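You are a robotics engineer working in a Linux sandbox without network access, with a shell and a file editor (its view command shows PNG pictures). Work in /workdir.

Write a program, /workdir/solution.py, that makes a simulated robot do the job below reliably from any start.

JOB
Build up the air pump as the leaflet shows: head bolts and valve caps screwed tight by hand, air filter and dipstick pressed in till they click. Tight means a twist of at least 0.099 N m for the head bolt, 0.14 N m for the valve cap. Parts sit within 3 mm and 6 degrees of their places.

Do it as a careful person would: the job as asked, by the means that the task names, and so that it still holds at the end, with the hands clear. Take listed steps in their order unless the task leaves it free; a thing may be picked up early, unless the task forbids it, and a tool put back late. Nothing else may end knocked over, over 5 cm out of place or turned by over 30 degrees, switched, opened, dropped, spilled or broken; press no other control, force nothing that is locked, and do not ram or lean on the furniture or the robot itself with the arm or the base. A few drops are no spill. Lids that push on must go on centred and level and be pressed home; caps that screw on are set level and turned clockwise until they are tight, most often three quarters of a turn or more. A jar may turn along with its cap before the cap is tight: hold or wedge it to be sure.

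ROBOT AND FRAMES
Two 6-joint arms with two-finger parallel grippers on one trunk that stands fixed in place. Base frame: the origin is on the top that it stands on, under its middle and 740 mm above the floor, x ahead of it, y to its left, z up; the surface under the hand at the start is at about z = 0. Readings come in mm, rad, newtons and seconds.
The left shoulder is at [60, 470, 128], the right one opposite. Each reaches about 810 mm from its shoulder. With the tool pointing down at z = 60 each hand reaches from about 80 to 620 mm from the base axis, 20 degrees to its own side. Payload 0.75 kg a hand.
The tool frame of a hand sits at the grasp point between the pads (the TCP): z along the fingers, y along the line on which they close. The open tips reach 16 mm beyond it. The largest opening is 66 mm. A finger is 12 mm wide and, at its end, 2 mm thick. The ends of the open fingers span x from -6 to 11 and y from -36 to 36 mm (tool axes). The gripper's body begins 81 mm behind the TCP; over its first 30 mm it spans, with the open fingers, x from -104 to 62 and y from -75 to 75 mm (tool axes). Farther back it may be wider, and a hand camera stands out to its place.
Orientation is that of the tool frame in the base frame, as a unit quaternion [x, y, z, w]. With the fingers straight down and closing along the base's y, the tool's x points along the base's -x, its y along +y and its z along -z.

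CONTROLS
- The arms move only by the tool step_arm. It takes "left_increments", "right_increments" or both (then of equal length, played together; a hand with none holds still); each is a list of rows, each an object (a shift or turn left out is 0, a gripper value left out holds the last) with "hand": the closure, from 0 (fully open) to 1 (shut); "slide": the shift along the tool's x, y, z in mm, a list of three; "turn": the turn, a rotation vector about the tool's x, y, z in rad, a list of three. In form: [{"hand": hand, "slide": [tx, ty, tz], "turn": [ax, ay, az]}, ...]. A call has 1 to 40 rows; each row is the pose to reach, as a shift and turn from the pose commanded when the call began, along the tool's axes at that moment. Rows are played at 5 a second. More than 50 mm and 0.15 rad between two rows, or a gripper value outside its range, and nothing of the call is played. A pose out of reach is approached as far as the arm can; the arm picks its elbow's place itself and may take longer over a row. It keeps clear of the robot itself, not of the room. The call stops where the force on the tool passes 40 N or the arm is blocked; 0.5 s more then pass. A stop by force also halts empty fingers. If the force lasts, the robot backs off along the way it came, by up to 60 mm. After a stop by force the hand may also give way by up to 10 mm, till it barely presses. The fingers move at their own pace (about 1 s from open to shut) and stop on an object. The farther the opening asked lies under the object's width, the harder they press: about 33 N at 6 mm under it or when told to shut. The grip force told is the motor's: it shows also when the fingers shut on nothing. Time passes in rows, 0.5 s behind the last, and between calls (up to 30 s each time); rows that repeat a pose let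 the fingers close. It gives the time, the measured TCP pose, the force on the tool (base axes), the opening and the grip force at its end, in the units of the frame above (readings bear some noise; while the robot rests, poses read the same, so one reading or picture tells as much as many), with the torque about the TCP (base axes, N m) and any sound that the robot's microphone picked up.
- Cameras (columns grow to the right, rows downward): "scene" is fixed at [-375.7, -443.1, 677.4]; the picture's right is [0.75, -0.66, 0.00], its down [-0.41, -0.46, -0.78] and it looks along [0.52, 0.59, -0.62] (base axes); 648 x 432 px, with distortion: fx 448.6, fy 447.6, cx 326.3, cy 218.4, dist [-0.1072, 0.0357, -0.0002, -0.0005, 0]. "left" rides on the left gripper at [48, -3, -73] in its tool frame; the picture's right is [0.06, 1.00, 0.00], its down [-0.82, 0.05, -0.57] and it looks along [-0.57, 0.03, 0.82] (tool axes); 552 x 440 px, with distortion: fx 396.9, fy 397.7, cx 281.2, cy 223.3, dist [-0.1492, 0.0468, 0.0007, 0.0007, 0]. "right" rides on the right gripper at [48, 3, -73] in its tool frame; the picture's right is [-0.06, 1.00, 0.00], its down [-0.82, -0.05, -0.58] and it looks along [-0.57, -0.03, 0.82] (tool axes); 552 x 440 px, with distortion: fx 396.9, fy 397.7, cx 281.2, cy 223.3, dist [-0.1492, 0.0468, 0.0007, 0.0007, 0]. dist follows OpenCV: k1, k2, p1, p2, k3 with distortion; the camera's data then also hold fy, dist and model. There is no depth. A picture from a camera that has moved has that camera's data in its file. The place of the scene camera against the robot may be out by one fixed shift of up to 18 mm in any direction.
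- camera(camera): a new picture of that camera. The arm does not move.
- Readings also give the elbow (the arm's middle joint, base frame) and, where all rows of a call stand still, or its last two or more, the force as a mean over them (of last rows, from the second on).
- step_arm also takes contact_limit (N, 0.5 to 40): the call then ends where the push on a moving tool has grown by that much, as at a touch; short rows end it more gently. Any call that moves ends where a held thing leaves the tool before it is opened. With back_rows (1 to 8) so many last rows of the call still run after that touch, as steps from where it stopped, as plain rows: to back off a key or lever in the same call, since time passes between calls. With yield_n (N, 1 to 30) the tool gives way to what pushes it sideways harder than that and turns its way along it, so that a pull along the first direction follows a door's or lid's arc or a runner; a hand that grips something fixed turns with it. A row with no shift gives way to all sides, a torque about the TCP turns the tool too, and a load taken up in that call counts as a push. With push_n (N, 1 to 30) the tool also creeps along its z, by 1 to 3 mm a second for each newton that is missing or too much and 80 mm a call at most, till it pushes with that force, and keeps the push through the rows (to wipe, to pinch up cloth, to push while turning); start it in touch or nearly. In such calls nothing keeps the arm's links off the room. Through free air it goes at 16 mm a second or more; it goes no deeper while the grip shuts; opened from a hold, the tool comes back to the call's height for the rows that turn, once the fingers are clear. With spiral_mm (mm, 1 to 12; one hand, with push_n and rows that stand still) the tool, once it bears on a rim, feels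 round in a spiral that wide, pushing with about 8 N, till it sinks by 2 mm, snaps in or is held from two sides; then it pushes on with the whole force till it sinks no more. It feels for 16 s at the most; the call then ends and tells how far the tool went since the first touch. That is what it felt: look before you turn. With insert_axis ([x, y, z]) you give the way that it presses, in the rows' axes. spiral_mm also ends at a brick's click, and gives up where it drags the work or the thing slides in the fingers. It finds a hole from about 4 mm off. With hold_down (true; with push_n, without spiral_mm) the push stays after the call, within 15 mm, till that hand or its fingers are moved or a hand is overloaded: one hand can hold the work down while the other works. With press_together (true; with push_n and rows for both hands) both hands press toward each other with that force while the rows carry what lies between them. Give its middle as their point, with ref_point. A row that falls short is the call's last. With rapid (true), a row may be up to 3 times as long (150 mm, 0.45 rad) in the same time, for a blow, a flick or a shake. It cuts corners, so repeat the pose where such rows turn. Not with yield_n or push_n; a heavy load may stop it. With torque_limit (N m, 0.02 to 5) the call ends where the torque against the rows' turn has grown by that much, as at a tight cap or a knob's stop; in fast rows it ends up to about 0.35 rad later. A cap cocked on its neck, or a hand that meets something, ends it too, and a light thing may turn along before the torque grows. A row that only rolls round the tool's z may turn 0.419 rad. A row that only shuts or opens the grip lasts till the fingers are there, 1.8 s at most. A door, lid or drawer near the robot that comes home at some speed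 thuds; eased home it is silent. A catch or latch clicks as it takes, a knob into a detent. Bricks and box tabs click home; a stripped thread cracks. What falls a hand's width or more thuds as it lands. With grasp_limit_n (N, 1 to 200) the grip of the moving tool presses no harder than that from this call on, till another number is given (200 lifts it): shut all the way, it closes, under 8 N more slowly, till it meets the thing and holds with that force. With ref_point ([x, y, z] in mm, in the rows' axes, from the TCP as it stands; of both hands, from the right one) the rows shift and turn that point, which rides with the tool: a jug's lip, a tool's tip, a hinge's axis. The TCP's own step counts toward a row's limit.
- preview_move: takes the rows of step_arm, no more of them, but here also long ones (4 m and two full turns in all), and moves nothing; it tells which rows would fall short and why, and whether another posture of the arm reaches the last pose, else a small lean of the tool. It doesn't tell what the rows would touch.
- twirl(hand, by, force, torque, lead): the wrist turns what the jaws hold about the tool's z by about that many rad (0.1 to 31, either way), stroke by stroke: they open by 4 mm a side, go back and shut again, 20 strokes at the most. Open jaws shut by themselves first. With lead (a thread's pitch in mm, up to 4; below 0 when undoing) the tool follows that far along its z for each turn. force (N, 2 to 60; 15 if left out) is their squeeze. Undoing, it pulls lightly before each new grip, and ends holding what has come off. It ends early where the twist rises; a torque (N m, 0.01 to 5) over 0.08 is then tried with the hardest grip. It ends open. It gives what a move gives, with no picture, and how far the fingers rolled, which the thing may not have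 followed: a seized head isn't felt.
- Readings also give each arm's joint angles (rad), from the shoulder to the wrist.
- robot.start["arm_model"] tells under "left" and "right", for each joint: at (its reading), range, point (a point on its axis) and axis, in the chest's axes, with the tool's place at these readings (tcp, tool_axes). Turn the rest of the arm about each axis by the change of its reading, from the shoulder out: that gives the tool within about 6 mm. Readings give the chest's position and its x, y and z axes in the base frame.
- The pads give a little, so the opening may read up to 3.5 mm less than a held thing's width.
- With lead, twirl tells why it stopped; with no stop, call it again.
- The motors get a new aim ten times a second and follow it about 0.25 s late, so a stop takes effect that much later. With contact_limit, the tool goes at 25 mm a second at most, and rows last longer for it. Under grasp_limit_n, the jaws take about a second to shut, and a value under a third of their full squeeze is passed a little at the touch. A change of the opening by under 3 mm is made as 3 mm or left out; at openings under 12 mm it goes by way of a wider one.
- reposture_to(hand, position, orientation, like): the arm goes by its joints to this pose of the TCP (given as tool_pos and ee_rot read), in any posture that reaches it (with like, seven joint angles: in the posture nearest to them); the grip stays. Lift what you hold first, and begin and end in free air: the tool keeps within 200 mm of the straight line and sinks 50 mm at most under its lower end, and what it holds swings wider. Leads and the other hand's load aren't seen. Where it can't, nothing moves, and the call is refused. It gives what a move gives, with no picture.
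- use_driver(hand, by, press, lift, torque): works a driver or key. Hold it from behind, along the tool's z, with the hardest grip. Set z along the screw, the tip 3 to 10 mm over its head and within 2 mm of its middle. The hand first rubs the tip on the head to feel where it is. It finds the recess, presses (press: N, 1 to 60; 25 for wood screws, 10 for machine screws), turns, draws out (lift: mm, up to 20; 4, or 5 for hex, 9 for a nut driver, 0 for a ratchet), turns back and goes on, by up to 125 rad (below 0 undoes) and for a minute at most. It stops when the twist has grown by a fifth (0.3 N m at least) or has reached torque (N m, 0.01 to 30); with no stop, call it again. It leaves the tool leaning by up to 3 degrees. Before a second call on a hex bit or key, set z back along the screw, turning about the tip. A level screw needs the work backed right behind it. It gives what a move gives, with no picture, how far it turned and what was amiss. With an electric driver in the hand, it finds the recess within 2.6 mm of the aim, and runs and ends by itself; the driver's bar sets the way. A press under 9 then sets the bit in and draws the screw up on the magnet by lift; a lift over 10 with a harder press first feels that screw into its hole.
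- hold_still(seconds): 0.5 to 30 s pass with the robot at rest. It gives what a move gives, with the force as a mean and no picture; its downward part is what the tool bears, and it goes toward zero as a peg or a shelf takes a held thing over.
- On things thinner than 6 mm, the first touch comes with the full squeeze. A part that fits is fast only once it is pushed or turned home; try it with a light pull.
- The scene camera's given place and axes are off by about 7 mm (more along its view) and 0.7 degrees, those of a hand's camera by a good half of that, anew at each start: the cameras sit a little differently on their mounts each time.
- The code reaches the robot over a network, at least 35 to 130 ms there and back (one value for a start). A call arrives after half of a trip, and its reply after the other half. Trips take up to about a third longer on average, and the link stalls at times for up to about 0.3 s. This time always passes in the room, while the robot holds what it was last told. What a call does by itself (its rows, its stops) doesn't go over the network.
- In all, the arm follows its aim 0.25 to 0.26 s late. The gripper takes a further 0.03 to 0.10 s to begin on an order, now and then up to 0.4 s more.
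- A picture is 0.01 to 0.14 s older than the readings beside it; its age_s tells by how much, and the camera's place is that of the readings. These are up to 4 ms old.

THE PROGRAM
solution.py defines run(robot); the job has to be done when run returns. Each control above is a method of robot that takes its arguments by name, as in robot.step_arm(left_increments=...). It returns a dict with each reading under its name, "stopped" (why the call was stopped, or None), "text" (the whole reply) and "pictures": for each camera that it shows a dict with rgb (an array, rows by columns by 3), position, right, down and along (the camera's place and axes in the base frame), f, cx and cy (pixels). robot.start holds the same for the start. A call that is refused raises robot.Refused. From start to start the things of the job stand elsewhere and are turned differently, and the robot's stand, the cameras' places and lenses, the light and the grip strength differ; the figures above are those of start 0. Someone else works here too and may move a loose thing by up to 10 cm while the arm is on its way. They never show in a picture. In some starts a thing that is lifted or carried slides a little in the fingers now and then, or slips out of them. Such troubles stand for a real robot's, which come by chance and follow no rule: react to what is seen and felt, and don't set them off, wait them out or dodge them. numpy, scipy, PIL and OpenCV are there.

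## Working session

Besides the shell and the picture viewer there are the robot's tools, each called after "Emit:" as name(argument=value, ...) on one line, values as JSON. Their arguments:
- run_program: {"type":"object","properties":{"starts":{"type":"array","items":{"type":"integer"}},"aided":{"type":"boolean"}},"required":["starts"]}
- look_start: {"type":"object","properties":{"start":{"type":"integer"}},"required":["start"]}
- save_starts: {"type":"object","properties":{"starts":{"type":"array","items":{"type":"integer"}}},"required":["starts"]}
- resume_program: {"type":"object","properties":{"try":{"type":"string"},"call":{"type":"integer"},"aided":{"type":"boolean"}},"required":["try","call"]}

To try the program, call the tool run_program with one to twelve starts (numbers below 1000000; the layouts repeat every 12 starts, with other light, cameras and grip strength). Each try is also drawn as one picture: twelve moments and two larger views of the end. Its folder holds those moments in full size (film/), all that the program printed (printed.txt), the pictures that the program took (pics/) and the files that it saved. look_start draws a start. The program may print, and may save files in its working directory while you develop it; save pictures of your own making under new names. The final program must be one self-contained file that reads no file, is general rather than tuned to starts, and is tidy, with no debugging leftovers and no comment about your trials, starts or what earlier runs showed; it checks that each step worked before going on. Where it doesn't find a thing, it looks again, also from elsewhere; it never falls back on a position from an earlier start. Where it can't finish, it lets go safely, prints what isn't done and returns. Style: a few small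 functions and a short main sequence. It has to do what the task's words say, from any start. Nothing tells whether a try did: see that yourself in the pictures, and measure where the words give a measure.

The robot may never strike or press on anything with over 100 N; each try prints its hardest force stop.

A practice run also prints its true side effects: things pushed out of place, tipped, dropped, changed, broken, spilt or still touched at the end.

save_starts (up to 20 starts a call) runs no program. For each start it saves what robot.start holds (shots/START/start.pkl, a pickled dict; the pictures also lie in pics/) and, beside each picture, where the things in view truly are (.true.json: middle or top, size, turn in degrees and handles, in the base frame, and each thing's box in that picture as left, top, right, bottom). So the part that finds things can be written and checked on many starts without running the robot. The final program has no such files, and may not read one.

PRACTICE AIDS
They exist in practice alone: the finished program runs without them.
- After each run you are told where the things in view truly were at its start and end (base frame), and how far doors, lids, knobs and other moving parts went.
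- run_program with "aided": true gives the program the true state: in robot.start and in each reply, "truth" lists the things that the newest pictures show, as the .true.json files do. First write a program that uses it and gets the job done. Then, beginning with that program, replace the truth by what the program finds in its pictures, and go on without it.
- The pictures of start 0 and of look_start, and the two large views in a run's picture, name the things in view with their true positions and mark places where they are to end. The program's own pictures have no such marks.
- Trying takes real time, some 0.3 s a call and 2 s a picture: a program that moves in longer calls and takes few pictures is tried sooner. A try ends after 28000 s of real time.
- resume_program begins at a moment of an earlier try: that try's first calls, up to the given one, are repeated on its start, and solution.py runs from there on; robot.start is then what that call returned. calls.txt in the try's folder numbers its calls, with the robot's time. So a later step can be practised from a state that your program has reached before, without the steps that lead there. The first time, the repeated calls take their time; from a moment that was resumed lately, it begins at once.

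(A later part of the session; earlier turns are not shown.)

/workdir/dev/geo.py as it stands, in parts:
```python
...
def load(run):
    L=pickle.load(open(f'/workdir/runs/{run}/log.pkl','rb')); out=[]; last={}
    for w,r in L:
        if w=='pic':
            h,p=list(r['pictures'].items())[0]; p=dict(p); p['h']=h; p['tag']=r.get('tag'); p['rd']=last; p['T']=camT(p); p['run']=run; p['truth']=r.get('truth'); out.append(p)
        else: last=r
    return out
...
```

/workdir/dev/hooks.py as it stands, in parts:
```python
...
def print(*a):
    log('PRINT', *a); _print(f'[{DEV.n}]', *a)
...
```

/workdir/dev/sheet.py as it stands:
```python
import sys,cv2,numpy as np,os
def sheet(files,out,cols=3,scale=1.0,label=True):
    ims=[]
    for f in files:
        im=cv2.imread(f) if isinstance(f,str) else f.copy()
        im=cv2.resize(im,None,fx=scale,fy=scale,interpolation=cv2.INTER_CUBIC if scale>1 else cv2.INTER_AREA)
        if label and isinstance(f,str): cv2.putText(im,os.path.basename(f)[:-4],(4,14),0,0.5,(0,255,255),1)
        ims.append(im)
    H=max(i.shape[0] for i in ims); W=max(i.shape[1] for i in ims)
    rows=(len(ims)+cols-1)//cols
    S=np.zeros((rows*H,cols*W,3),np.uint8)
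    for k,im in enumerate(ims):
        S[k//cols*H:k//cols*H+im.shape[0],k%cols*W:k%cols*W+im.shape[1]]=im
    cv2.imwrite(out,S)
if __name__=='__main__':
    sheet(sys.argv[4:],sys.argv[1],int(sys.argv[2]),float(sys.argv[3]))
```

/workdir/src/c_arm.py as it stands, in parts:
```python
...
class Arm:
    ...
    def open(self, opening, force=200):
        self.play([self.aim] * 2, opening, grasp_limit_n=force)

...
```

```bash
cd /workdir; cat src/e_look.py src/f_handle.py
```

```text
# ----------------------------------------------------------------- looking

def choose(arm, choices, opening, without=(), least=0):
    """Of the choices (cost, tool poses, ...), the cheapest one with room that the arm reaches, or None."""
    def key(T):
        return (T.round(2) + 0).tobytes()

    poses = {key(T): T for choice in choices for T in choice[1]}
    efforts = {k: effort(arm, T) for k, T in poses.items()}
    rooms = {k: arm.room(T, opening, without) for k, T in poses.items() if efforts[k] < np.inf}
    ranking = []
    for choice in choices:
        keys = [key(T) for T in choice[1]]
        room = min(rooms.get(k, -np.inf) for k in keys)
        if room > least:
            ranking.append((choice[0] + 2 * np.mean([efforts[k] for k in keys]) - room, keys, choice))
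    reached = {}
    for _, keys, choice in sorted(ranking, key=lambda entry: entry[0]):
        for k in keys:
            if k not in reached and len(reached) < 60 and all(reached.get(other, True) for other in keys):
                reached[k] = arm.reaches(poses[k])
        if all(reached.get(k) for k in keys):
            return choice
    return None


def effort(arm, T):
    """A small cost for a turned wrist, a leaning hand and a stretched arm."""
    q = arm.angles(T)
    return np.inf if q is None else abs(arm.swing(T)[1]) / 40 + angle(T[:3, 2], -UP) / 8 + 20 * max(.95 - q[2], 0)


def park(*arms):
    for arm in arms:
        rest = hand_pose((230, 400 * arm.sign, 260), -30 * arm.sign)
        if norm((rest - arm.tool.pose)[:3, 3]) > 30:
            arm.travel(rest, arm.widest)


def make_way(arm):
    park(*(other for other in arm.bench.arms if other is not arm))
    return arm


def middle(part):
    return carry(part.pose, part.shape.middle)


def look_at(arm, point, distance, yaw=None, lean=-10):
    """Looks at a point from as near the given side as the arm can."""
    yaw = arm.swing(shift(*point))[0] if yaw is None else yaw
    choices = [(abs(a) / 6 + abs(b) / 3, [arm.viewpoint(point, yaw + a, lean + b, distance)])
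               for a in range(-160, 181, 20) for b in (-15, 0, 15)]
    choice = choose(make_way(arm), choices, arm.widest, least=10)
    if choice:
        arm.travel(choice[1][0], arm.widest)
    return arm.look()


def as_one(view, bench, without=None):
    """The pump with its barrel and head as one thing, and the view of it."""
    mounted = [part for part in bench.all('barrel', 'head') if part.parent is bench.pump and part is not without]
    bodies = [(np.eye(4), bench.pump.shape)] + [(part.local, part.shape) for part in mounted]
    whole = copy.copy(bench.pump)
    whole.shape = Shape([carry_edges(T, shape.edges) for T, shape in bodies],
                        [carry(T, lump) for T, shape in bodies for lump in shape.lumps])
    return View(view.picture, view.camera, [thing for thing in view.things if thing not in (bench.pump, *mounted)]), whole


def track_pump(view, bench, without=None):
    """Takes the pump into the belief, also if it has slid; tells whether the picture agrees with it."""
    view, whole = as_one(view, bench, without)
    return (view.track(whole, .55) or len(view.shown(whole, inv(view.camera.pose) @ whole.pose)[0]) < 60
            or view.track(whole, .45, jump=(bench.pump, level_spread(whole.pose, 5, 5))))


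def track_all(view, bench, strict=False):
    """Takes the pump, its parts and the loose parts that show well into the belief."""
    if not track_pump(view, bench) and strict:
        raise Trouble('the pump is not where it was')
    for part in bench.all(*KINDS):
        if part.parent is bench.pump and part.name != 'valve':
            view.track(part)
        elif part.parent is None and view.shows(part):
            view.track(part, .5)
    return view


def overviews(arm, turn_no):
    """Views of the arm's half of the bench from above; in each round they are taken from elsewhere."""
    aside, yaw = ((0, 0), (45, 60), (-45, -60))[turn_no % 3]
    for x, y in ((150, 70), (10, 130), (10, 290), (110, 260), (220, 310), (220, 170)):
        yield look_at(arm, np.array([x + aside, (y + abs(aside)) * arm.sign, 0]), 310, (yaw - 90) * arm.sign, -20)


def find_pump(bench):
    """Looks over the bench till the pump shows."""
    pump = bench.pump
    for turn_no, arm in itertools.product(range(3), bench.arms):
        for view in overviews(arm, turn_no):
            view, whole = as_one(view, bench)
            fits, last = [], pump.pose
            for guess in guesses(from_above(view), whole.shape, spins(shift(), 6), 3) + [last]:
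                for whole.local in spins(guess, 180):
                    pump.put(None, last, level_spread(whole.local, 20, 5))
                    fits.append((view.fit(whole)[0] if view.shows(whole) else 0, whole.local))
            match, T = max(fits, key=lambda fit: fit[0])
            if match > (.45 if len(whole.shape.edges) > len(pump.shape.edges) else .58):
                pump.put(None, T, level_spread(T, 20, 5))
                return track_pump(view, bench)
    raise Trouble('the crankcase was not found')


def calibrate(arm):
    """Looks at the crankcase from several sides, which shows the errors of the arm."""
    pump = arm.bench.pump
    for yaw, lean, distance in ((0, -20, 230), (-60, -10, 180), (-100, 10, 170), (0, 15, 160),
                                (60, -10, 180), (100, 10, 170), (0, -15, 150)):
        if not look_at(arm, carry(pump.pose, (0, 0, DECK)), distance, arm.swing(pump.pose)[0] + yaw, lean).track(pump):
            find_pump(arm.bench)


def find_leaflet(bench, picture):
    """Once the leaflet is found in the scene's picture, the hands may use the far side of the bench up to it."""
    view = View(picture, Frame(bench.belief, None, picture.read_pose, spread(12, .7)), [])
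    leaflet = Frame(bench.belief, None, shift(330, 30), spread((40, 80, 0), (0, 0, 9)), 'leaflet')
    view.track(bench.pump, .5)
    if view.track(leaflet, .45):
        bench.forget(bench.all('unseen')[0])
        bench.add('leaflet', leaflet.pose @ shift(-15))


def find_parts(bench):
    """Looks over the bench till the place of every part is known."""
    def missing():
        return [name for name, kind in KINDS.items() if len(bench.all(name)) < kind.count]

    views = []
    for turn_no in range(3):
        if not missing():
            return
        for arm in bench.arms:
            for view in overviews(arm, turn_no + len(bench.ruled_out)):
                track_all(view, bench)
                views.append(Snapshot(view, {name: KINDS[name].rests for name in missing()}))
        for name in missing():
            for score, T in candidates(bench, views, name):
                if score > .35 and name in missing() and is_free(bench, name, T):
                    part = bench.add(name, T, level_spread(T, 5, 5))
                    if KINDS[name].holder:
                        bench.add(KINDS[name].holder, inv(T) @ shift(*T[:2, 3]), parent=part)
    if missing():
        raise Trouble('not found: ' + ', '.join(missing()))


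def inspect(bench, name):
    """Has a close look at a loose part of that name; gives the nearer arm and the part."""
    part = next(part for part in bench.all(name) if part.parent is None)
    bench.things.append(bench.things.pop(bench.things.index(part)))
    arm = bench.nearest_first(part)[0]
    for lean in (-10, 10):
        view = look_at(arm, middle(part), 190, lean=lean)
        if view.track(part, .5, jump=(part, level_spread(part.pose, 8, 8))):
            track_all(view, bench)
            return arm, part
    lose(bench, part)


def lose(bench, part):
    bench.ruled_out.append((part.name, part.pose[:2, 3]))
    bench.forget(part)
    raise Trouble(f'the {part.name} is not where it was')


def turn_by_marks(view, part, poses):
    """Gives the part the one of these poses in which its marks show, if there is one."""
    clarity, T = max(((view.clarity(part, T), T) for T in poses), key=lambda pair: pair[0])
    if clarity > .45:
        part.put(None, T, level_spread(T, 1, 3))
    return clarity > .45 and view.track(part)


# ---------------------------------------------------------------- handling

def grips_at(height, depth=0, yaws=range(0, 360, 15), leans=(0, 10, -10, 20, 30)):
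    """Grips (cost, tool pose) that put a point of the part's axis on the pads, at a depth beyond the TCP."""
    return [(0, hand_pose((0, 0, height), yaw, lean) @ shift(-3.5, 0, -depth)) for yaw in yaws for lean in leans]


def take(bench, part, grips, width, base, places, rise, spare=6, force=200, without=()):
    """Picks up a part so that it can come from rise to one of its places on the base; gives the arm and that place."""
    holders = [thing for thing in bench.things if thing.parent is part]
    choices = [(cost, [part.pose @ G, shift(z=55) @ part.pose @ G, base.pose @ place @ G, shift(*rise) @ base.pose @ place @ G],
                G, place) for cost, G in grips for place in places]
    for arm in bench.nearest_first(part):
        opening = min(width + 2 * spare, arm.widest)
        choice = choose(make_way(arm), choices, opening, [part, *holders, *without])
        if choice:
            grasp(arm, part, choice[2], width, opening, force)
            return arm, choice[3]
    raise Trouble(f'no hand has room to take the {part.name}')


def grasp(arm, part, G, width, opening, force):
    for height in (55, 25):
        arm.travel(shift(z=height) @ part.pose @ G, arm.widest)
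        if not arm.look().track(part, jump=(part, level_spread(part.pose, 2, 3))):
            lose(arm.bench, part)
    arm.open(opening)
    arm.feed(arm.tool, part.pose @ G)
    arm.look().track(part)
    arm.align(arm.tool, part.pose @ G, 1.3)
    arm.open(0, force)
    if abs(arm.opening + 1.5 - width) > 4:
        arm.open(opening)
        raise Trouble(f'the fingers missed the {part.name}')
    for holder in [thing for thing in arm.bench.things if thing.parent is part]:
        holder.put(None, holder.pose, np.zeros(6))
    arm.held, arm.source, hold = part, part.pose, inv(arm.tool.pose) @ part.pose
    arm.grip.put(arm.tool, shift(y=-carry(hold, part.shape.middle)[1]), spread((1, .4, .7), (1, 2, 2)))
    part.put(arm.grip, hold, np.zeros(6))
    arm.feed(arm.tool, shift(z=30) @ arm.tool.pose, UP, step=4, push=15)


def check_hold(arm):
    """Looks how the part lies in the fingers, and where the pump is."""
    view = arm.look()
    arm.grip.loosen(spread((.5, .05, .5), (.1, 1, .1)))
    if arm.opening < 3 or not view.track(arm.held, jump=(arm.grip, spread((3, 0, 3), (1, 6, 1)))):
        raise Trouble(f'the {arm.held.name} has slipped')
    track_all(view, arm.bench, True)


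def insert(arm, base, place, mouth, hover, axis=-UP, aside=0., step=2.):
    """Steers the held part along the axis to its place on the base; it begins to enter at mouth before that."""
    part, arm.snapped = arm.held, False

    def goal(before):
        return shift(*-before * axis) @ base.pose @ place

    for _ in range(4):
        arm.travel(shift(aside) @ goal(mouth + hover) @ inv(part.pose) @ arm.tool.pose)
        for before in (hover / 2, 3):
            check_hold(arm)
            arm.feed(part, goal(mouth + before), axis)
        check_hold(arm)
        arm.align(part, goal(mouth + 3))
        arm.feed(part, goal(-2), axis, step, longest=step)
        arm.bench.pump.loosen(level_spread(shift(), .2, .1))
        check_hold(arm)
        if (goal(0) - part.pose)[:3, 3] @ axis < 2:
            return
        arm.feed(part, goal(mouth + 10), -axis, push=15)
    raise Trouble(f'the {part.name} does not go in')


def press(arm, base, place):
    """Presses the held part home till it clicks."""
    arm.settle()
    for _ in range(16):
        if arm.snapped or not arm.nudge(np.r_[.6 * (base.pose @ place - arm.held.pose)[:2, 3], -3]):
            break
    arm.relax()
    if not arm.snapped:
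        raise Trouble(f'the {arm.held.name} does not click in')


def let_go(arm, base, rest, spare=6, away=UP):
    """Opens the fingers and backs off; the part should come to this rest on the base."""
    part, pump, arm.held = arm.held, arm.bench.pump, None
    part.put(pump, inv(pump.pose) @ base.pose @ rest, spread(.7, 1.5))
    arm.relax()
    arm.open(arm.opening + 2 * spare)
    arm.back_off(35, away)
    return part


def sits(arm, part, wanted):
    """Whether the part has this pose on the pump, seen from up to three sides; None if it does not show at all."""
    verdict = None
    for yaw in (None, 50, -50):
        view = arm.look() if yaw is None else look_at(arm, middle(part), 150, arm.swing(part.pose)[0] + yaw, 5)
        track_pump(view, arm.bench, part)
        if view.track(part, jump=(part, spread(4, (6, 6, 10)))):
            verdict = norm((part.local - wanted)[:3, 3]) < 2.5 and angle(part.local[:3, 2], wanted[:3, 2]) < 4
            if verdict:
                break
    return verdict


def confirm(arm, part):
    """Makes sure that the part has come to rest where it should; if not, it counts as loose again."""
    verdict = sits(arm, part, part.local)
    if verdict is None:
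        lose(arm.bench, part)
    if not verdict:
        part.put(None, part.pose, spread(1, 2))
        raise Trouble(f'the {part.name} does not sit right')


def screw(bench, part, height, width, torque, seated, push=0, lift=0):
    """Runs a bolt or cap down stroke by stroke with a light grip, twists it tight and checks its height."""
    arm, stiff, tight = make_way(bench.nearest_first(bench.pump)[0]), False, False

    def over(above, along=0):
        return hand_pose(carry(part.pose, (0, 0, height + above)), arm.swing(part.pose)[0] + 155) @ shift(along)

    arm.travel(over(28), width + 8)
    for _ in range(14):
        track_all(arm.look(), bench, True)
        arm.feed(arm.tool, over(0, -3 * stiff), step=4)
        arm.align(arm.tool, over(0, -3 * stiff), 1.3)
        if stiff:
            stiff, tight = False, tighten(arm, part, torque)
        else:
            arm.open(0, 12)
            if push:
                arm.nudge(-push * UP, pace=2)
            stiff = not arm.roll(310, 23 if part.local[2, 3] > seated + 2 else 10, torque_limit=.08)
        arm.relax()
        arm.open(width + 8)
        bench.pump.loosen(level_spread(shift(), .5, .5))
        part.local[2, 3] = max(part.local[2, 3] - 1.1, seated)
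        part.loosen(spread((.2, .2, 1.2), (.3, .3, 30)))
        if tight:
            break
        if lift:
            arm.back_off(lift)
        arm.roll(arm.swing(arm.tool.pose)[1] - 155)
    arm.back_off(35)
    if not tight or not sits(arm, part, shift(z=seated - part.local[2, 3]) @ part.local):
        raise Trouble(f'the {part.name} is not screwed home')


def tighten(arm, part, torque):
    """Grips hard, bears down so that the pump stays put, and twists in small steps; tells whether the torque came."""
    arm.open(0)
    arm.relax()
    arm.nudge(-3 * UP)
    twists = [0, 0]
    while len(twists) < 30 and arm.opening > 3 and arm.nudge(np.radians([0, 0, 0, 0, 0, -1.5]), part.pose[:3, 3]):
        twists.append(-arm.moment @ arm.read[:3, 2])
        if np.mean(twists[-3:]) > torque:
            return True
    return False


def clear(arm):
    """Frees a hand after trouble: what it still holds goes back to where it came from."""
    part = arm.held
    arm.relax()
    if part and arm.opening > 3:
        arm.feed(arm.tool, shift(z=40) @ arm.tool.pose, UP, step=4, push=15)
        arm.travel(shift(z=35) @ arm.source @ inv(part.pose) @ arm.tool.pose)
        arm.feed(part, shift(z=-2) @ arm.source)
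        part.put(None, arm.source, level_spread(arm.source, 3, 5))
        arm.open(arm.opening + 10)
    elif part:
        arm.bench.forget(part)
    arm.held = None
    if arm.room(arm.tool.pose, arm.widest) < 15:
        arm.back_off(45)
```

```bash
cd /workdir; cat src/g_job.py; cat dev/build.py dev/hooks.py dev/ed.py
```

```text
# ----------------------------------------------------------------- the job

def set_up(bench):
    park(*bench.arms)
    scene = Picture(bench.robot.camera(camera='scene')['pictures']['scene'])
    find_pump(bench)
    for arm in bench.arms:
        calibrate(arm)
    find_leaflet(bench, scene)


def fit_piston(bench):
    arm, piston = inspect(bench, 'piston')
    for yaw in (-90, -30, -150, 30):
        view = look_at(arm, middle(piston), 150, yaw * arm.sign, 20)
        view.track(piston)
        facing_us = shift(*piston.pose[:3, 3]) @ turn(z=heading((view.camera.pose - piston.pose)[:, 3]) + 90)
        if turn_by_marks(view, piston, spins(facing_us, 3, 90)):
            break
    else:
        raise Trouble("the piston's bore does not show")
    grips = [(6 * G[1, 1] ** 2, G) for _, G in grips_at(34)]
    arm, place = take(bench, piston, grips, 36, bench.pump, spins(shift(z=PIN_Z - 16.9), 180), 70 * UP, spare=8)
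    insert(arm, bench.pump, place, 25, 45)
    confirm(arm, let_go(arm, bench.pump, place))


def start_pin(bench):
    """Sets the pin into the piston as far as the fingers let it go."""
    pump, piston = bench.pump, bench.all('piston')[0]
    arm, pin = inspect(bench, 'piston pin')
    for yaw, lean in ((60, 20), (90, 35)):
        track_all(look_at(arm, carry(pump.pose, (0, -10, PIN_Z)), 150, heading(pump.pose[:, 0]) + yaw, lean), bench)
    grips = [(abs(lean - 30) / 2, inv(ALONG_Y) @ hand_pose((0, -11.2, -2.5), 90, lean) @ shift(1.3, 0, -16))
             for lean in (20, 25, 30, 35)]
    axis = pump.pose[:3, 1]
    arm, place = take(bench, pin, grips, 9.8, pump, [shift(0, -11.5, PIN_Z) @ ALONG_Y], -55 * axis, spare=8)
    insert(arm, pump, place, 21.5, 35, axis, step=1.5)
    piston.loosen(spread(.3, 1))
    confirm(arm, let_go(arm, pump, place @ shift(z=1.5), away=-axis))


def push_pin(bench):
    """Pushes the pin on to the middle with the shut fingertips."""
    pump, pin, arm = bench.pump, bench.all('piston pin')[0], make_way(bench.arms[0])
    axis = pump.pose[:3, 1]

    def tips_at(y):
        return pump.pose @ hand_pose((0, y, PIN_Z - 2), 90, 45) @ shift(1.3, 0, -16)

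    arm.travel(tips_at(-55))
    track_all(arm.look(), bench)
    arm.open(0, 10)
    short = arm.feed(arm.tool, tips_at(-16.4), axis, step=2, push=8, longest=4)
    arm.nudge(-30 * axis, pace=3)
    pin.put(pump, shift(0, -short, PIN_Z) @ ALONG_Y, spread((.2, .2, 1), .1))
    track_all(look_at(arm, carry(pump.pose, (0, -15, PIN_Z)), 130, heading(axis), 40), bench)
    if short > 2:
        raise Trouble('the piston pin sticks out')


def fit_barrel(bench):
    arm, barrel = inspect(bench, 'barrel')
    if not any(turn_by_marks(view, barrel, spins(barrel.pose, 90, 180))
               for view in (look_at(arm, middle(barrel), 170, lean=lean) for lean in (-15, 0, 15)) if view.track(barrel)):
        raise Trouble("the barrel's dowels do not show")
    arm, place = take(bench, barrel, grips_at(46, yaws=range(0, 360, 90)), 58, bench.pump, spins(shift(z=DECK), 180), 90 * UP)
    insert(arm, bench.pump, place, 41, 48)
    confirm(arm, let_go(arm, bench.pump, place))


def fit_head(bench):
    _, head = inspect(bench, 'head')
    arm, place = take(bench, head, grips_at(19, yaws=(90, 270)), 58, bench.pump, spins(shift(z=BARREL_TOP), 180), 70 * UP)
    insert(arm, bench.pump, place, 6, 64)
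    confirm(arm, let_go(arm, bench.pump, place))


def on_head(bench, x, y, z):
    """The head, and the place on it that has these coordinates on the pump."""
    head = bench.all('head')[0]
    return head, shift(*np.sign(head.local[0, 0]) * np.array([x, y]), z - BARREL_TOP)


def mounted_at(bench, name, x, y):
    return min(bench.all(name), key=lambda part: norm(middle(part)[:2] - carry(bench.pump.pose, (x, y, 0))[:2]))


def set_bolt(bench, hole):
    _, bolt = inspect(bench, 'head bolt')
    head, place = on_head(bench, *hole, 58)
    grips, aside = grips_at(95, yaws=range(0, 360, 60), leans=(0, 4, -8, -14)), 15 * np.sign(hole[0])
    arm, place = take(bench, bolt, grips, 13, head, spins(place, 20), (aside, 0, 96))
    insert(arm, head, place, 70, 26, aside=aside, step=3)
    confirm(arm, let_go(arm, head, place @ shift(z=-4)))


def screw_bolt(bench, hole):
    screw(bench, mounted_at(bench, 'head bolt', *hole), 107, 15, .16, 46)


def drop_in(bench, name, seat, height, rest, force):
    """Lets a valve or spring slide into its seat."""
    _, part = inspect(bench, name)
    head, place = on_head(bench, *seat, SEAT_TOP - height + 7)
    arm, place = take(bench, part, grips_at(height, 13), 15, head, spins(place), 30 * UP, force=force, without=[head])
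    insert(arm, head, place, height - 7, 25)
    return arm, let_go(arm, head, place @ shift(z=rest - BARREL_TOP - place[2, 3]), 4)


def brass_in_seat(view, valve):
    """Whether it is more yellow down where the valve belongs than on the seat's rim."""
    T, picture = inv(view.camera.pose) @ valve.pose, view.picture
    inner, rim = view.shown(valve, T, ring(4, 14))[2], picture.outline(carry_edges(T, ring(9, 23)))[1]
    return len(inner) > 3 and picture.yellowness(inner) > picture.yellowness(rim) + .18


def fit_valve(bench, seat):
    arm, valve = drop_in(bench, 'valve', seat, 10.5, 113, 200)
    views = (look_at(eye, middle(valve), 140, lean=lean) for eye in bench.nearest_first(valve) for lean in (-12, -25))
    if not any(brass_in_seat(track_all(view, bench), valve) for view in itertools.chain([arm.look()], views)):
        confirm(arm, valve)


def fit_spring(bench, seat):
    confirm(*drop_in(bench, 'valve spring', seat, 11.5, 127, 10))


def set_cap(bench, seat):
    _, cap = inspect(bench, 'valve cap')
    head, place = on_head(bench, *seat, 133.5)
    arm, place = take(bench, cap, grips_at(16, 12), 30, head, spins(place), 40 * UP, spare=4)
    insert(arm, head, place, 8.5, 26, step=1.5)
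    confirm(arm, let_go(arm, head, place, 4))


def screw_cap(bench, seat):
    screw(bench, mounted_at(bench, 'valve cap', *seat), 30, 29.5, .21, 129, push=4, lift=10)


def fit_filter(bench):
    _, part = inspect(bench, 'air filter')
    head, place = on_head(bench, 0, 0, 118.5)
    arm, place = take(bench, part, grips_at(50, 4), 43, head, spins(place), 45 * UP)
    insert(arm, head, place, 9.5, 35)
    press(arm, head, place)
    confirm(arm, let_go(arm, head, place))


def fit_dipstick(bench):
    _, part = inspect(bench, 'dipstick')
    grips = grips_at(36, 11, leans=range(15, 50, 5))
    arm, place = take(bench, part, grips, 20, bench.pump, spins(shift(*FILLER[:2], 12.5), 10), 45 * UP, spare=4)
    insert(arm, bench.pump, place, 24.5, 18)
    press(arm, bench.pump, place)
    confirm(arm, let_go(arm, bench.pump, place, 4))


STEPS = [(fit_piston,), (start_pin,), (push_pin,), (fit_barrel,), (fit_head,),
         *itertools.product((set_bolt, screw_bolt), BOLT_HOLES),
         *itertools.product((fit_valve, fit_spring, set_cap, screw_cap), SEATS),
         (fit_filter,), (fit_dipstick,)]


def attempt(bench, step, *args):
    """Does a step; after trouble it frees the hands, looks for what is missing and tries again."""
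    for tries_left in range(5, -1, -1):
        try:
            if tries_left < 5:
                find_pump(bench)
            find_parts(bench)
            return step(bench, *args)
        except (Trouble, bench.robot.Refused) as trouble:
            print(f'{step.__name__}: {trouble}')
            for arm in bench.arms:
                clear(arm)
            if not tries_left:
                raise


def run(robot):
    bench, to_do = Bench(robot), list(STEPS)
    try:
        set_up(bench)
        while to_do:
            attempt(bench, *to_do[0])
            to_do.pop(0)
        park(*bench.arms)
        print('The pump is built up.')
    except (Trouble, robot.Refused) as trouble:
        print(f'Stopped: {trouble}. Not done:', ', '.join(step[0].__name__ for step in to_do))
import sys,glob,re
# usage: build.py step1 step2 ... [key=value]   (from=<try>:<call>)
src=''.join(open(f).read() for f in sorted(glob.glob('/workdir/src/*.py')))
opt={'steps':[a for a in sys.argv[1:] if '=' not in a.split('(')[0]]}
for a in sys.argv[1:]:
    if '=' in a.split('(')[0]:
        k,v=a.split('=',1)
        if k=='from':
            t,c=v.split(':'); opt['state']=glob.glob(f'/workdir/runs/{t}/state_{c}_*.pkl')[0]; opt['call']=int(c)
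        else: opt[k]=int(v)
if opt['steps']:
    src+=f'\nOPT = {opt!r}\n'+open('/workdir/dev/hooks.py').read()+open('/workdir/dev/extra.py').read()
compile(src,'solution.py','exec')
open('/workdir/solution.py','w').write(src); print(opt,len(src.splitlines()))


# ===================================================================== DEV
import pickle, time, os, io, traceback
np.set_printoptions(linewidth=200, precision=2, suppress=True, floatmode='fixed')
NAMES = {'cylinder barrel': 'barrel', 'cylinder head': 'head', 'brass valve': 'valve'}
LOGF = open('log.txt', 'w')
def log(*a):
    LOGF.write(f'[{DEV.n}] ' + ' '.join(map(str, a)) + '\n'); LOGF.flush()
_print = print
def print(*a):
    log('PRINT', *a); _print(f'[{DEV.n}]', *a)
class DevRobot:
    def __init__(s, robot, n=0):
        s.robot, s.n, s.start, s.bench, s.lastpic, s.newtruth, s.Refused, s.step, s.rep = robot, n, robot.start, None, 0, [], robot.Refused, 0, robot.start
    def __getattr__(s, name):
        f = getattr(s.robot, name)
        def call(**kw):
            s.n += 1
            rep = f(**kw)
            if name == 'camera':
                s.lastpic = s.n; s.newtruth = rep.get('truth') or []
                if isinstance(s.newtruth, dict): s.newtruth = s.newtruth.get('things', [])
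            elif name == 'preview_move':
                if 'every row' not in rep['text']: log('preview', rep['text'][:120])
            elif name != 'step_arm' or rep['stopped'] or 'short' in rep['text'] or 'heard' in rep['text'] or 'out of reach' in rep['text']:
                log('TEXT', name, {k: v for k, v in kw.items() if 'incr' not in k}, ' | '.join(l for l in rep['text'].split('\n') if not l.startswith(('left', 'right', 'chest', 'clock')))[:400])
            if name == 'step_arm': s.rep = rep
            return rep
        return call
def dev_pose(T):
    return f'{T[:3,3]} r{np.degrees(untwist(T)[3:])}'
_play = Arm.play
def play(s, aims, opening=None, **o):
    flush_look(); done = _play(s, aims, opening, **o); rep = DEV.rep
    f = s.held or s.tool
    T = inv(s.bench.pump.pose) @ f.pose
    if rep['clock'] > OPT.get('clock', 3400): _print('out of dev time'); raise SystemExit
    log(s.side[0], len(aims), f.name or 'tcp', T[:3, 3], 'z', T[:2, 2] * 57.3, f'yaw {(facing(s.tool.pose)+180)%360-180:.0f}', 'lag', (s.aim - s.read)[:3, 3], 'F', s.force.round(), f'M {-s.moment @ s.read[:3, 2]:.2f} w', s.opening, rep[s.side + '_finger_force'])
    return done
Arm.play = play
_track = View.track
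def track(v, thing, least=.4, jump=None):
    before = inv(v.camera.pose) @ thing.pose
    ok = _track(v, thing, least, jump); match = v.match
    if thing.name == 'crankcase': thing = DEV.bench.pump
    after = inv(v.camera.pose) @ thing.pose
    if match > 0 or jump:
        pump = DEV.bench.pump if DEV.bench else None
        held = thing.parent is not None and thing.parent.parent is not None and thing.name
        ref = thing.parent.parent.pose if held else pump.pose if pump and thing.parent is pump else np.eye(4)
        log('  track', 'held' if held else 'loose' if thing.parent is None else 'on', thing.name, f'{match:.2f}', 'moved', v.camera.pose[:3, :3] @ (after - before)[:3, 3], 'at', dev_pose(inv(ref) @ thing.pose))
    return ok
View.track = track
_clarity = View.clarity
def clarity(v, thing, T):
    c = _clarity(v, thing, T); v.__dict__.setdefault('cl', []).append(round(float(c), 2)); return c
View.clarity = clarity
_look = Arm.look
LOOKS = []
def flush_look():
    if LOOKS and 'v' in LOOKS[-1]:
        v = LOOKS[-1].pop('v'); LOOKS[-1].update(cam=v.camera.pose, things=[(t.name, t.pose) for t in v.things], tool=v.camera.parent.pose)
        if hasattr(v, 'cl'): log('  clarity', v.cl)
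def look(s):
    flush_look(); v = _look(s)
    LOOKS.append(dict(n=DEV.n, side=s.side, v=v, opening=s.opening, truth=DEV.newtruth, held=s.held and s.held.name, step=DEV.step)); return v
Arm.look = look
def tell(name, near=None):
    near = DEV.bench.pump.pose[:2, 3] if near is None else near
    got = [(o['centre'], o['yaw'], o.get('tilt'), o['foot_top_z']) for o in DEV.newtruth if NAMES.get(o['name'], o['name']) == name and norm(np.array(o['centre'][:2]) - near) < 65]
    if got: log('TRUTH', name, got)
_sits = sits
def sits(arm, part, wanted):
    r = _sits(arm, part, wanted); log('SITS', part.name, r, (part.local - wanted)[:3, 3], f'{angle(part.local[:3, 2], wanted[:3, 2]):.1f}'); tell(part.name); return r
_candidates = candidates
def candidates(bench, views, name):
    r = _candidates(bench, views, name); log('CAND', name, ' '.join(f'{s:.2f}@{T[0,3]:.0f},{T[1,3]:.0f},{T[2,3]:.0f}' for s, T in r[:9])); return r
_choose = choose
def choose(arm, choices, opening, without=(), least=0):
    c = _choose(arm, choices, opening, without, least)
    if c is None: log('NOCHOICE', arm.side, len(choices))
    elif len(c) > 2: log('CHOICE', arm.side, [f'{arm.room(T, opening, without):.1f}/{arm.swing(T)[1]:.0f}/{angle(T[:3, 2], -UP):.0f}' for T in c[1]])
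    return c
class Pk(pickle.Pickler):
    def persistent_id(s, o):
        if o is DEV: return ('dev',)
        if isinstance(o, type) and globals().get(o.__name__) is o and o.__module__ == Bench.__module__: return ('cls', o.__name__)
        if isinstance(o, Shape): return ('shape', next((k for k, v in SHAPES.items() if v is o), None))
    def reducer_override(s, o):
        if type(o).__module__ == Bench.__module__ and not isinstance(o, type): return (object.__new__, (type(o),), o.__dict__)
        return NotImplemented
class Upk(pickle.Unpickler):
    def persistent_load(s, p):
        return DEV if p[0] == 'dev' else globals()[p[1]] if p[0] == 'cls' else SHAPES.get(p[1])
_attempt = attempt
def attempt(bench, step, *args):
    flush_look(); pickle.dump(LOOKS, open('looks.pkl', 'wb'))
    if DEV.step >= OPT.get('until', 99): raise SystemExit
    Pk(open(f'state_{DEV.n}_{DEV.step}.pkl', 'wb')).dump(bench)
    log('=== step', DEV.step, step.__name__, args, f'clock {DEV.rep["clock"]:.0f} real {time.time() - DEV.t0:.0f} cpu {time.process_time():.0f}')
    _attempt(bench, step, *args)
    if step is push_pin: tell('piston pin'); tell('piston'); log('TRUTH', [o['centre'] for o in DEV.newtruth if o['name'] == 'crankcase'])
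    DEV.step += 1
_Bench_init = Bench.__init__
def bench_init(s, robot):
    _Bench_init(s, robot); DEV.bench = s
Bench.__init__ = bench_init
_run = run
def run(robot):
    global DEV
    DEV = DevRobot(robot, OPT.get('call', 0)); DEV.t0 = time.time()
    try:
        if 'state' in OPT:
            bench = DEV.bench = Upk(open(OPT['state'], 'rb')).load()
            DEV.step = int(OPT['state'][:-4].split('_')[-1])
            for code in OPT['steps']:
                if code != 'all': exec(code, globals(), dict(bench=bench))
            if 'all' in OPT['steps']:
                for step in STEPS[DEV.step:]: attempt(bench, *step)
                park(*bench.arms); print('The pump is built up.')
        else:
            _run(DEV)
    except SystemExit:
        pass
    except Exception:
        log(traceback.format_exc()); _print(traceback.format_exc()[-300:])
    flush_look(); pickle.dump(LOOKS, open('looks.pkl', 'wb'))
def sub(f,a,b):
    s=open(f).read(); assert s.count(a)==1,(f,a,s.count(a)); open(f,'w').write(s.replace(a,b))
def between(f,a,b,new):
    s=open(f).read(); i=s.index(a); j=s.index(b,i) if b else len(s); open(f,'w').write(s[:i]+new+s[j:])
A,B,C,D,E_,F,G=['/workdir/src/'+n for n in 'a_geometry.py b_belief.py c_arm.py d_find.py e_look.py f_handle.py g_job.py'.split()]
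H='/workdir/dev/hooks.py'
```

View /workdir/start0/pics/000_scene.png

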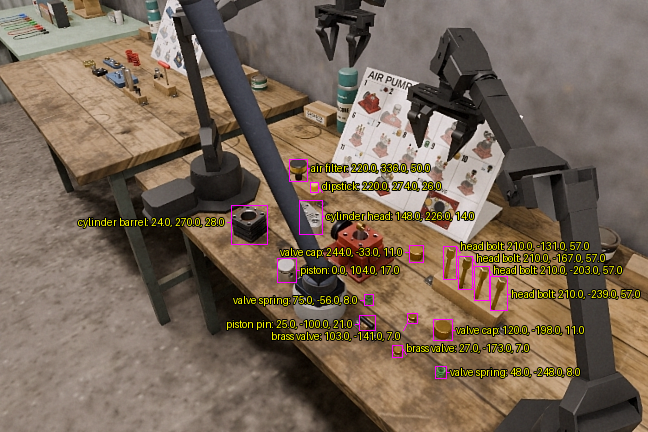

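```bash
cd /workdir; ls runs | tail -30; ls shots | head -30; cat dev/lib.py dev/z.py dev/st.py; python3 - <<'E'
import json,glob
for s in range(12):
    f=sorted(glob.glob(f'/workdir/shots/{s}/pics/*scene*.true.json'))
    if not f: continue
    d=json.load(open(f[0])); d=d if isinstance(d,list) else d.get('things',d)
    if s==0: print([(o['name'],o.get('size')) for o in d])
    print(s,[(o['name'][:8],[round(v) for v in o['centre'][:2]]) for o in d if o['name'] not in ('head bolt','air filter','dipstick','crankcase','piston pin')])
E
```

```text
025_start6
025_start7
025_start8
025_start9
027_start11
027_start7
028_start0
028_start11
028_start3
028_start7
029_start0
029_start1
029_start11
029_start4
029_start5
029_start8
030_start0
030_start1
030_start10
030_start11
030_start2
030_start3
030_start4
030_start5
030_start6
030_start7
030_start8
030_start9
031_start11
032_start11
0
1
10
11
2
3
4
5
6
7
8
9
import sys,pickle,json,glob,time,os
for _f in sorted(glob.glob('/workdir/src/*.py')): exec(compile(open(_f).read(),_f,'exec'))
np.set_printoptions(linewidth=200,precision=2,suppress=True)
sys.path.insert(0,'/workdir/dev')
from sheet import sheet
def load_pic(f):
    d=json.load(open(f[:-4]+'.json')); d['rgb']=cv2.imread(f)[...,::-1].copy(); return Picture(d)
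def looks(run):
    L=pickle.load(open(f'/workdir/runs/{run}/looks.pkl','rb'))
    fs=sorted([f for f in glob.glob(f'/workdir/runs/{run}/pics/*.png') if 'scene' not in f],key=lambda f:int(os.path.basename(f).split('_')[0]))[-len(L):]
    for l,f in zip(L,fs): l['file']=f; assert l['side'] in os.path.basename(f),(l['n'],f)
    return L
def crop(pic,cam,point,half,size=250,edges=None,T=None,shape=None):
    P=carry(inv(cam),[point]); uv=pic.project(P)[0]; r=half*400/P[0,2]; k=size/2/r
    M=np.array([[-k,0,size/2+k*uv[0]],[0,-k,size/2+k*uv[1]]])
    im=cv2.warpAffine(pic.rgb[...,::-1],M,(size,size),flags=cv2.INTER_CUBIC)
    if shape is not None:
        pts,px,_=pic.outline(carry_edges(inv(cam)@T,shape.edges)); B=inv(inv(cam)@T)
        for p in px[~shape.hides(B[:3,3],carry(B,pts))]: cv2.circle(im,tuple(int(round(c*4)) for c in M@np.r_[p,1]),4,(255,255,0),-1,cv2.LINE_AA,2)
    return im
def overlay(l,names=None,k=1):
    pic=load_pic(l['file']); im=cv2.resize(pic.rgb[...,::-1],None,fx=k,fy=k,interpolation=cv2.INTER_CUBIC)
    for n,T in l['things']:
        sh=SHAPES.get(n) if n else finger_shape(l['opening'])
        if not len(sh.edges) or (names is not None and n not in names): continue
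        R=inv(l['cam'])@T; pts,px,_=pic.outline(carry_edges(R,sh.edges)); ok=pic.inside(pts,px)&~sh.hides(inv(R)[:3,3],carry(inv(R),pts))
        for p in px[ok]: cv2.circle(im,tuple(int(round(c)) for c in ((p+.5)*k-.5)*4),3,(255,255,0),-1,cv2.LINE_AA,2)
    cv2.putText(im,str(l['n']),(3,14),0,.5,(0,255,255)); return im
def zoom(l,name,half,size=300,near=None,gamma=1):
    c=[T for n,T in l['things'] if n==name]
    T=min(c,key=lambda T:norm(T[:3,3]-(l['tool'][:3,3] if near is None else near)))
    pic=load_pic(l['file']); pic.rgb=(255*(pic.rgb/255)**gamma).astype(np.uint8)
    im=crop(pic,l['cam'],carry(T,SHAPES[name].middle),half,size,T=T,shape=SHAPES[name]); cv2.putText(im,str(l['n']),(3,14),0,.5,(0,255,255)); return im
exec(open('/workdir/dev/lib.py').read())
# z.py run name half lo hi [gamma]   (name '-' = whole pictures)
run,name,half,lo,hi=sys.argv[1:6]; L=[l for l in looks(run) if int(lo)<=l['n']<=int(hi)]
if name=='-': sheet([overlay(l) for l in L],'/workdir/v/s.png',min(len(L),4),float(half))
else: sheet([zoom(l,name,float(half),gamma=float(sys.argv[6]) if len(sys.argv)>6 else 1) for l in L if any(n==name for n,_ in l['things'])],'/workdir/v/s.png',min(len(L),6))
import os,sys,builtins
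os.chdir('/tmp')
S={'__name__':'sol'}
exec(open('/workdir/solution.py').read(),S)
class _D: n=0; bench=None
S['DEV']=_D; S['log']=lambda *a:None
globals().update({k:v for k,v in S.items() if not k.startswith('__') and k!='print'})
def state(run,call):
    import glob
    b=Upk(open(glob.glob(f'/workdir/runs/{run}/state_{call}_*.pkl')[0],'rb')).load(); _D.bench=b; return b
[('piston', [36.0, 36.0, 34.0]), ('piston pin', [10.0, 10.0, 30.0]), ('cylinder barrel', [58.0, 58.0, 56.0]), ('cylinder head', [124.0, 58.0, 28.0]), ('brass valve', [15.0, 15.0, 14.0]), ('valve spring', [14.0, 14.0, 15.0]), ('brass valve', [15.0, 15.0, 14.0]), ('valve spring', [14.0, 14.0, 15.0]), ('head bolt', [13.0, 15.0, 104.0]), ('head bolt', [13.0, 15.0, 104.0]), ('head bolt', [13.0, 15.0, 104.0]), ('head bolt', [13.0, 15.0, 104.0]), ('valve cap', [29.0, 29.0, 22.0]), ('valve cap', [29.0, 29.0, 22.0]), ('air filter', [44.0, 44.0, 60.0]), ('dipstick', [19.0, 19.0, 43.0])]
0 [('piston', [0, 104]), ('cylinder', [24, 270]), ('cylinder', [148, 226]), ('brass va', [27, -173]), ('valve sp', [75, -56]), ('brass va', [103, -141]), ('valve sp', [48, -248]), ('valve ca', [244, -33]), ('valve ca', [120, -198])]
1 [('piston', [42, 112]), ('cylinder', [12, 293]), ('cylinder', [134, 206]), ('brass va', [138, -248]), ('valve sp', [145, -107]), ('brass va', [-7, -262]), ('valve sp', [-9, -183]), ('valve ca', [98, -99]), ('valve ca', [245, -46])]
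2 [('piston', [-1, 138]), ('cylinder', [15, 258]), ('cylinder', [123, 240]), ('brass va', [-12, -78]), ('valve sp', [16, -180]), ('brass va', [94, -87]), ('valve sp', [-29, -154]), ('valve ca', [164, -50]), ('valve ca', [141, -201])]
3 [('piston', [12, 99]), ('cylinder', [12, 280]), ('cylinder', [133, 206]), ('brass va', [-15, -128]), ('valve sp', [25, -186]), ('brass va', [126, -284]), ('valve sp', [92, -97]), ('valve ca', [246, -27]), ('valve ca', [156, -151])]
4 [('piston', [13, 221]), ('cylinder', [25, 309]), ('cylinder', [109, 264]), ('brass va', [-17, -173]), ('valve sp', [-36, -74]), ('brass va', [127, -260]), ('valve sp', [31, -226]), ('valve ca', [203, -52]), ('valve ca', [147, -129])]
5 [('piston', [35, 173]), ('cylinder', [12, 263]), ('cylinder', [118, 221]), ('brass va', [-49, -113]), ('valve sp', [27, -192]), ('brass va', [104, -244]), ('valve sp', [137, -281]), ('valve ca', [255, -46]), ('valve ca', [152, -86])]
6 [('piston', [25, 89]), ('cylinder', [146, 224]), ('brass va', [55, -139]), ('valve sp', [69, -100]), ('brass va', [131, -248]), ('valve sp', [-39, -188]), ('valve ca', [112, -103]), ('valve ca', [107, -192]), ('leaflet', [387, 4])]
7 [('piston', [35, 137]), ('cylinder', [18, 247]), ('cylinder', [148, 238]), ('brass va', [8, -162]), ('valve sp', [32, -210]), ('brass va', [108, -304]), ('valve sp', [-12, -234]), ('valve ca', [154, -67]), ('valve ca', [139, -161])]
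8 [('piston', [43, 136]), ('cylinder', [42, 276]), ('cylinder', [137, 233]), ('brass va', [-37, -109]), ('valve sp', [88, -169]), ('brass va', [8, -152]), ('valve sp', [45, -237]), ('valve ca', [123, -127]), ('valve ca', [116, -221])]
9 [('piston', [17, 156]), ('cylinder', [33, 245]), ('cylinder', [123, 259]), ('brass va', [103, -210]), ('valve sp', [83, -144]), ('brass va', [123, -302]), ('valve sp', [17, -227]), ('valve ca', [168, -50]), ('valve ca', [75, -84])]
10 [('piston', [17, 200]), ('cylinder', [12, 298]), ('cylinder', [123, 209]), ('brass va', [62, -54]), ('brass va', [134, -251]), ('valve sp', [34, -253]), ('valve ca', [91, -112]), ('valve ca', [144, -117]), ('leaflet', [426, 76])]
11 [('piston', [24, 106]), ('cylinder', [125, 235]), ('cylinder', [132, 112]), ('brass va', [-6, -265]), ('valve sp', [-51, -257]), ('brass va', [56, -235]), ('valve sp', [12, -342]), ('valve ca', [119, -204]), ('valve ca', [145, -288])]
```

```bash
cd /workdir; grep -n "PRINT\|=== step" runs/030_start5/log.txt | tail -22; n=$(grep -n "no clear way" runs/030_start5/log.txt | head -1 | cut -d: -f1); sed -n "$((n-22)),$((n+3))p" runs/030_start5/log.txt | cut -c1-220; ls runs/030_start5/state*
```

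```text
156:[192] === step 1 start_pin () clock 241 real 430 cpu 66
189:[226] PRINT start_pin: the fingers missed the piston pin
286:[311] === step 2 push_pin () clock 362 real 540 cpu 83
312:[331] === step 3 fit_barrel () clock 384 real 557 cpu 84
408:[415] === step 4 fit_head () clock 472 real 657 cpu 92
476:[476] === step 5 set_bolt ((22, 22),) clock 532 real 729 cpu 99
565:[558] === step 6 set_bolt ((-22, -22),) clock 619 real 855 cpu 107
655:[638] === step 7 set_bolt ((-22, 22),) clock 704 real 957 cpu 114
748:[713] === step 8 set_bolt ((22, -22),) clock 799 real 1113 cpu 124
850:[791] === step 9 screw_bolt ((22, 22),) clock 885 real 1228 cpu 131
971:[870] === step 10 screw_bolt ((-22, -22),) clock 1012 real 1463 cpu 138
1124:[973] === step 11 screw_bolt ((-22, 22),) clock 1152 real 1747 cpu 145
1276:[1070] === step 12 screw_bolt ((22, -22),) clock 1287 real 2039 cpu 152
1425:[1169] === step 13 fit_valve ((0, 48),) clock 1424 real 2352 cpu 159
1543:[1260] === step 14 fit_valve ((0, -48),) clock 1518 real 2494 cpu 169
1570:[1294] PRINT fit_valve: the right hand finds no clear way
1599:[1324] PRINT fit_valve: the right hand finds no clear way
1627:[1359] PRINT fit_valve: the right hand finds no clear way
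1654:[1387] PRINT fit_valve: the right hand finds no clear way
1662:[1395] PRINT fit_valve: the right hand finds no clear way
1670:[1403] PRINT fit_valve: the right hand finds no clear way
1673:[1405] PRINT Stopped: the right hand finds no clear way. Not done: fit_valve, fit_spring, fit_spring, set_cap, set_cap, screw_cap, screw_cap, fit_filter, fit_dipstick
[1271] CHOICE right ['15.0/12/10', '10.0/12/10', '10.2/10/10', '15.0/10/10']
[1273] r 5 tcp [-199.31 -165.99   76.22] z [-4.75  8.47] yaw 120 lag [-2.37  0.92  2.31] F [ 2.00 -3.00  1.00] M 0.01 w 65.9 0.0
[1274]   track loose valve 0.78 moved [ 0.03 -0.18  0.03] at [ -52.97 -111.55    0.01] r[-0.00  0.00 -0.00]
[1276] r 3 tcp [-201.86 -162.12   50.56] z [-5.11  8.86] yaw 120 lag [ 0.11 -2.82 -2.10] F [-1.00  1.00  2.00] M 0.01 w 65.9 0.1
[1277]   track loose valve 0.83 moved [0.11 0.09 0.11] at [ -52.95 -111.55    0.01] r[-0.00  0.00 -0.00]
[1278] r 2 tcp [-201.70 -163.22   48.23] z [-4.96  8.41] yaw 120 lag [-0.09 -1.82  0.20] F [ 0.00 -1.00  1.00] M -0.01 w 26.9 0.1
[1279] r 3 tcp [-201.21 -162.96   40.27] z [-4.92  8.51] yaw 120 lag [-0.50 -1.23 -1.87] F [0.00 0.00 3.00] M 0.01 w 26.9 0.1
[1280] r 3 tcp [-202.77 -163.87   33.55] z [-5.57  8.85] yaw 120 lag [ 0.87 -1.49 -1.87] F [-1.00  1.00  2.00] M 0.05 w 26.9 0.1
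[1281] r 3 tcp [-202.35 -164.19   29.20] z [-5.43  8.58] yaw 120 lag [ 0.98 -1.71 -1.47] F [0.00 1.00 2.00] M 0.02 w 26.9 0.0
[1282] r 3 tcp [-200.18 -165.44   26.14] z [-4.92  8.85] yaw 120 lag [-0.85 -0.72 -1.37] F [-0.00  0.00  1.00] M -0.00 w 26.9 0.0
[1283] r 3 tcp [-200.68 -165.16   23.85] z [-4.93  8.85] yaw 120 lag [-1.06 -0.86 -1.87] F [-0.00  1.00  1.00] M -0.02 w 26.9 0.0
[1284] r 1 tcp [-201.91 -165.10   22.95] z [-5.24  8.74] yaw 120 lag [-0.28 -0.96 -1.48] F [-1.00  1.00  2.00] M 0.06 w 26.9 0.1
[1285]   track loose valve 0.84 moved [-0.21 -0.17  0.15] at [ -52.94 -111.58    0.02] r[ 0.00  0.00 -0.00]
[1286] r 1 tcp [-201.48 -165.86   22.46] z [-5.18  8.32] yaw 120 lag [-0.24  0.59  0.91] F [ 1.00 -4.00 -0.00] M -0.05 w 26.9 0.1
[1287] r 1 tcp [-201.22 -163.72   23.52] z [-5.02  8.88] yaw 120 lag [-0.63 -0.88  0.58] F [-0.00  1.00 -1.00] M -0.01 w 26.9 0.1
[1288] r 1 tcp [-202.16 -163.87   23.71] z [-5.33  8.77] yaw 120 lag [-0.03 -1.64  0.40] F [-1.00  5.00 -2.00] M 0.01 w 26.9 0.0
[1289] r 2 tcp [-201.50 -164.84   23.45] z [-5.07  8.52] yaw 120 lag [-0.63 -0.64  0.70] F [-0.00  0.00 -0.00] M -0.04 w 13.3 33.4
[1290] r 3 valve [-201.26 -166.87    7.22] z [0.03 0.01] yaw 120 lag [0.40 1.00 2.40] F [ 0.00 -0.00 -3.00] M 0.02 w 13.3 33.3
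[1291] r 3 valve [-201.85 -166.06   16.48] z [0.17 0.06] yaw 120 lag [0.98 0.61 2.07] F [ 0.00  0.00 -3.00] M -0.03 w 13.3 32.7
[1292] r 3 valve [-200.77 -165.21   22.44] z [-0.04 -0.36] yaw 120 lag [0.37 0.01 1.33] F [-1.00  0.00 -3.00] M -0.03 w 13.3 33.0
[1293] r 3 valve [-200.76 -165.59   26.03] z [-0.04 -0.36] yaw 120 lag [0.37 0.20 1.73] F [-1.00  0.00 -4.00] M -0.01 w 13.3 32.6
[1294] r 3 valve [-200.68 -166.08   29.63] z [-0.16 -0.31] yaw 120 lag [0.37 0.70 1.94] F [-1.00 -0.00 -3.00] M -0.03 w 13.3 33.7
[1294] PRINT fit_valve: the right hand finds no clear way
[1295] r 1 valve [-200.85 -165.86   29.91] z [-0.05 -0.37] yaw 120 lag [ 0.10 -0.20 -0.30] F [-0.00  0.00 -2.00] M -0.03 w 13.3 33.5
[1296] r 3 valve [-200.83 -165.90   39.48] z [-0.08 -0.37] yaw 120 lag [0.00 0.10 0.40] F [-0.00  0.00 -5.00] M 0.02 w 13.3 33.0
[1297] r 3 valve [-200.73 -165.93   50.05] z [-0.08 -0.38] yaw 120 lag [-0.10  0.20 -0.20] F [-0.00 -0.00 -3.00] M -0.02 w 13.3 32.8
runs/030_start5/state_1070_12.pkl
runs/030_start5/state_1169_13.pkl
runs/030_start5/state_1260_14.pkl
runs/030_start5/state_192_1.pkl
runs/030_start5/state_311_2.pkl
runs/030_start5/state_331_3.pkl
runs/030_start5/state_415_4.pkl
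runs/030_start5/state_476_5.pkl
runs/030_start5/state_558_6.pkl
runs/030_start5/state_638_7.pkl
runs/030_start5/state_70_0.pkl
runs/030_start5/state_713_8.pkl
runs/030_start5/state_791_9.pkl
runs/030_start5/state_870_10.pkl
runs/030_start5/state_973_11.pkl
```

```bash
cd /workdir; grep -h "TEXT" runs/029_start8/log.txt runs/029_start11/log.txt runs/030_start8/log.txt runs/030_start10/log.txt | grep -i "left the\|thud\|drop" | cut -c1-420; grep -B3 -A6 "left the" runs/029_start8/log.txt | cut -c1-200 | head -40
```

```text
[343] TEXT step_arm {} stopped in row 11 (left hand): the held thing left the tool; the commanded pose is now the measured one
[624] TEXT step_arm {} stopped in row 15 (left hand): the held thing left the tool; the commanded pose is now the measured one
[1653] TEXT step_arm {} stopped in row 3 (right hand): the held thing left the tool; the commanded pose is now the measured one
[339] l 3 barrel [-112.68  225.35   22.06] z [ 0.05 -0.27] yaw -85 lag [-0.80 -0.50  1.91] F [ 0.00 -0.00 -6.00] M -0.01 w 57.6 28.5
[340] l 3 barrel [-112.77  225.88   25.26] z [ 0.07 -0.28] yaw -85 lag [-0.91 -0.56  2.71] F [ 1.00 -0.00 -6.00] M -0.01 w 57.6 28.3
[341] l 3 barrel [-113.52  226.14   29.98] z [ 0.17 -0.20] yaw -85 lag [-0.40 -0.73  2.01] F [ 0.00 -1.00 -5.00] M 0.00 w 57.6 28.3
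[343] TEXT step_arm {} stopped in row 11 (left hand): the held thing left the tool; the commanded pose is now the measured one
[343] l 14 barrel [-18.40  28.33 130.03] z [0.11 0.15] yaw -90 lag [0.00 0.00 0.00] F [ 0.00 -1.00 -0.00] M -0.04 w 0.0 21.3
[343] PRINT fit_barrel: the left hand was stopped on its way
[344] r 1 tcp [  76.96 -448.27  260.92] z [-1.04  1.81] yaw 30 lag [ 0.50  0.10 -1.10] F [2.00 1.00 2.00] M -0.00 w 65.8 0.1
[345] l 1 barrel [-18.40  28.33 130.03] z [0.11 0.15] yaw -90 lag [0.00 0.00 0.00] F [-0.00 -2.00  1.00] M -0.03 w 0.0 20.8
[347] l 17 tcp [ 72.34 353.19 259.21] z [-0.59 -0.46] yaw -30 lag [ 0.25 -0.76  0.81] F [ 1.00 -0.00 -2.00] M 0.02 w 66.0 0.1
[350] r 19 tcp [  -7.73 -117.84  220.66] z [  0.22 -20.03] yaw 90 lag [0.69 0.38 3.79] F [-0.00 -7.00 -3.00] M 0.00 w 65.8 0.0
```

```bash
cd /workdir; python3 dev/z.py 029_start8 - 0.5 343 420; python3 -c "
import cv2; print(cv2.imread('/workdir/v/s.png').shape)"
```

```text
(1100, 1104, 3)
```

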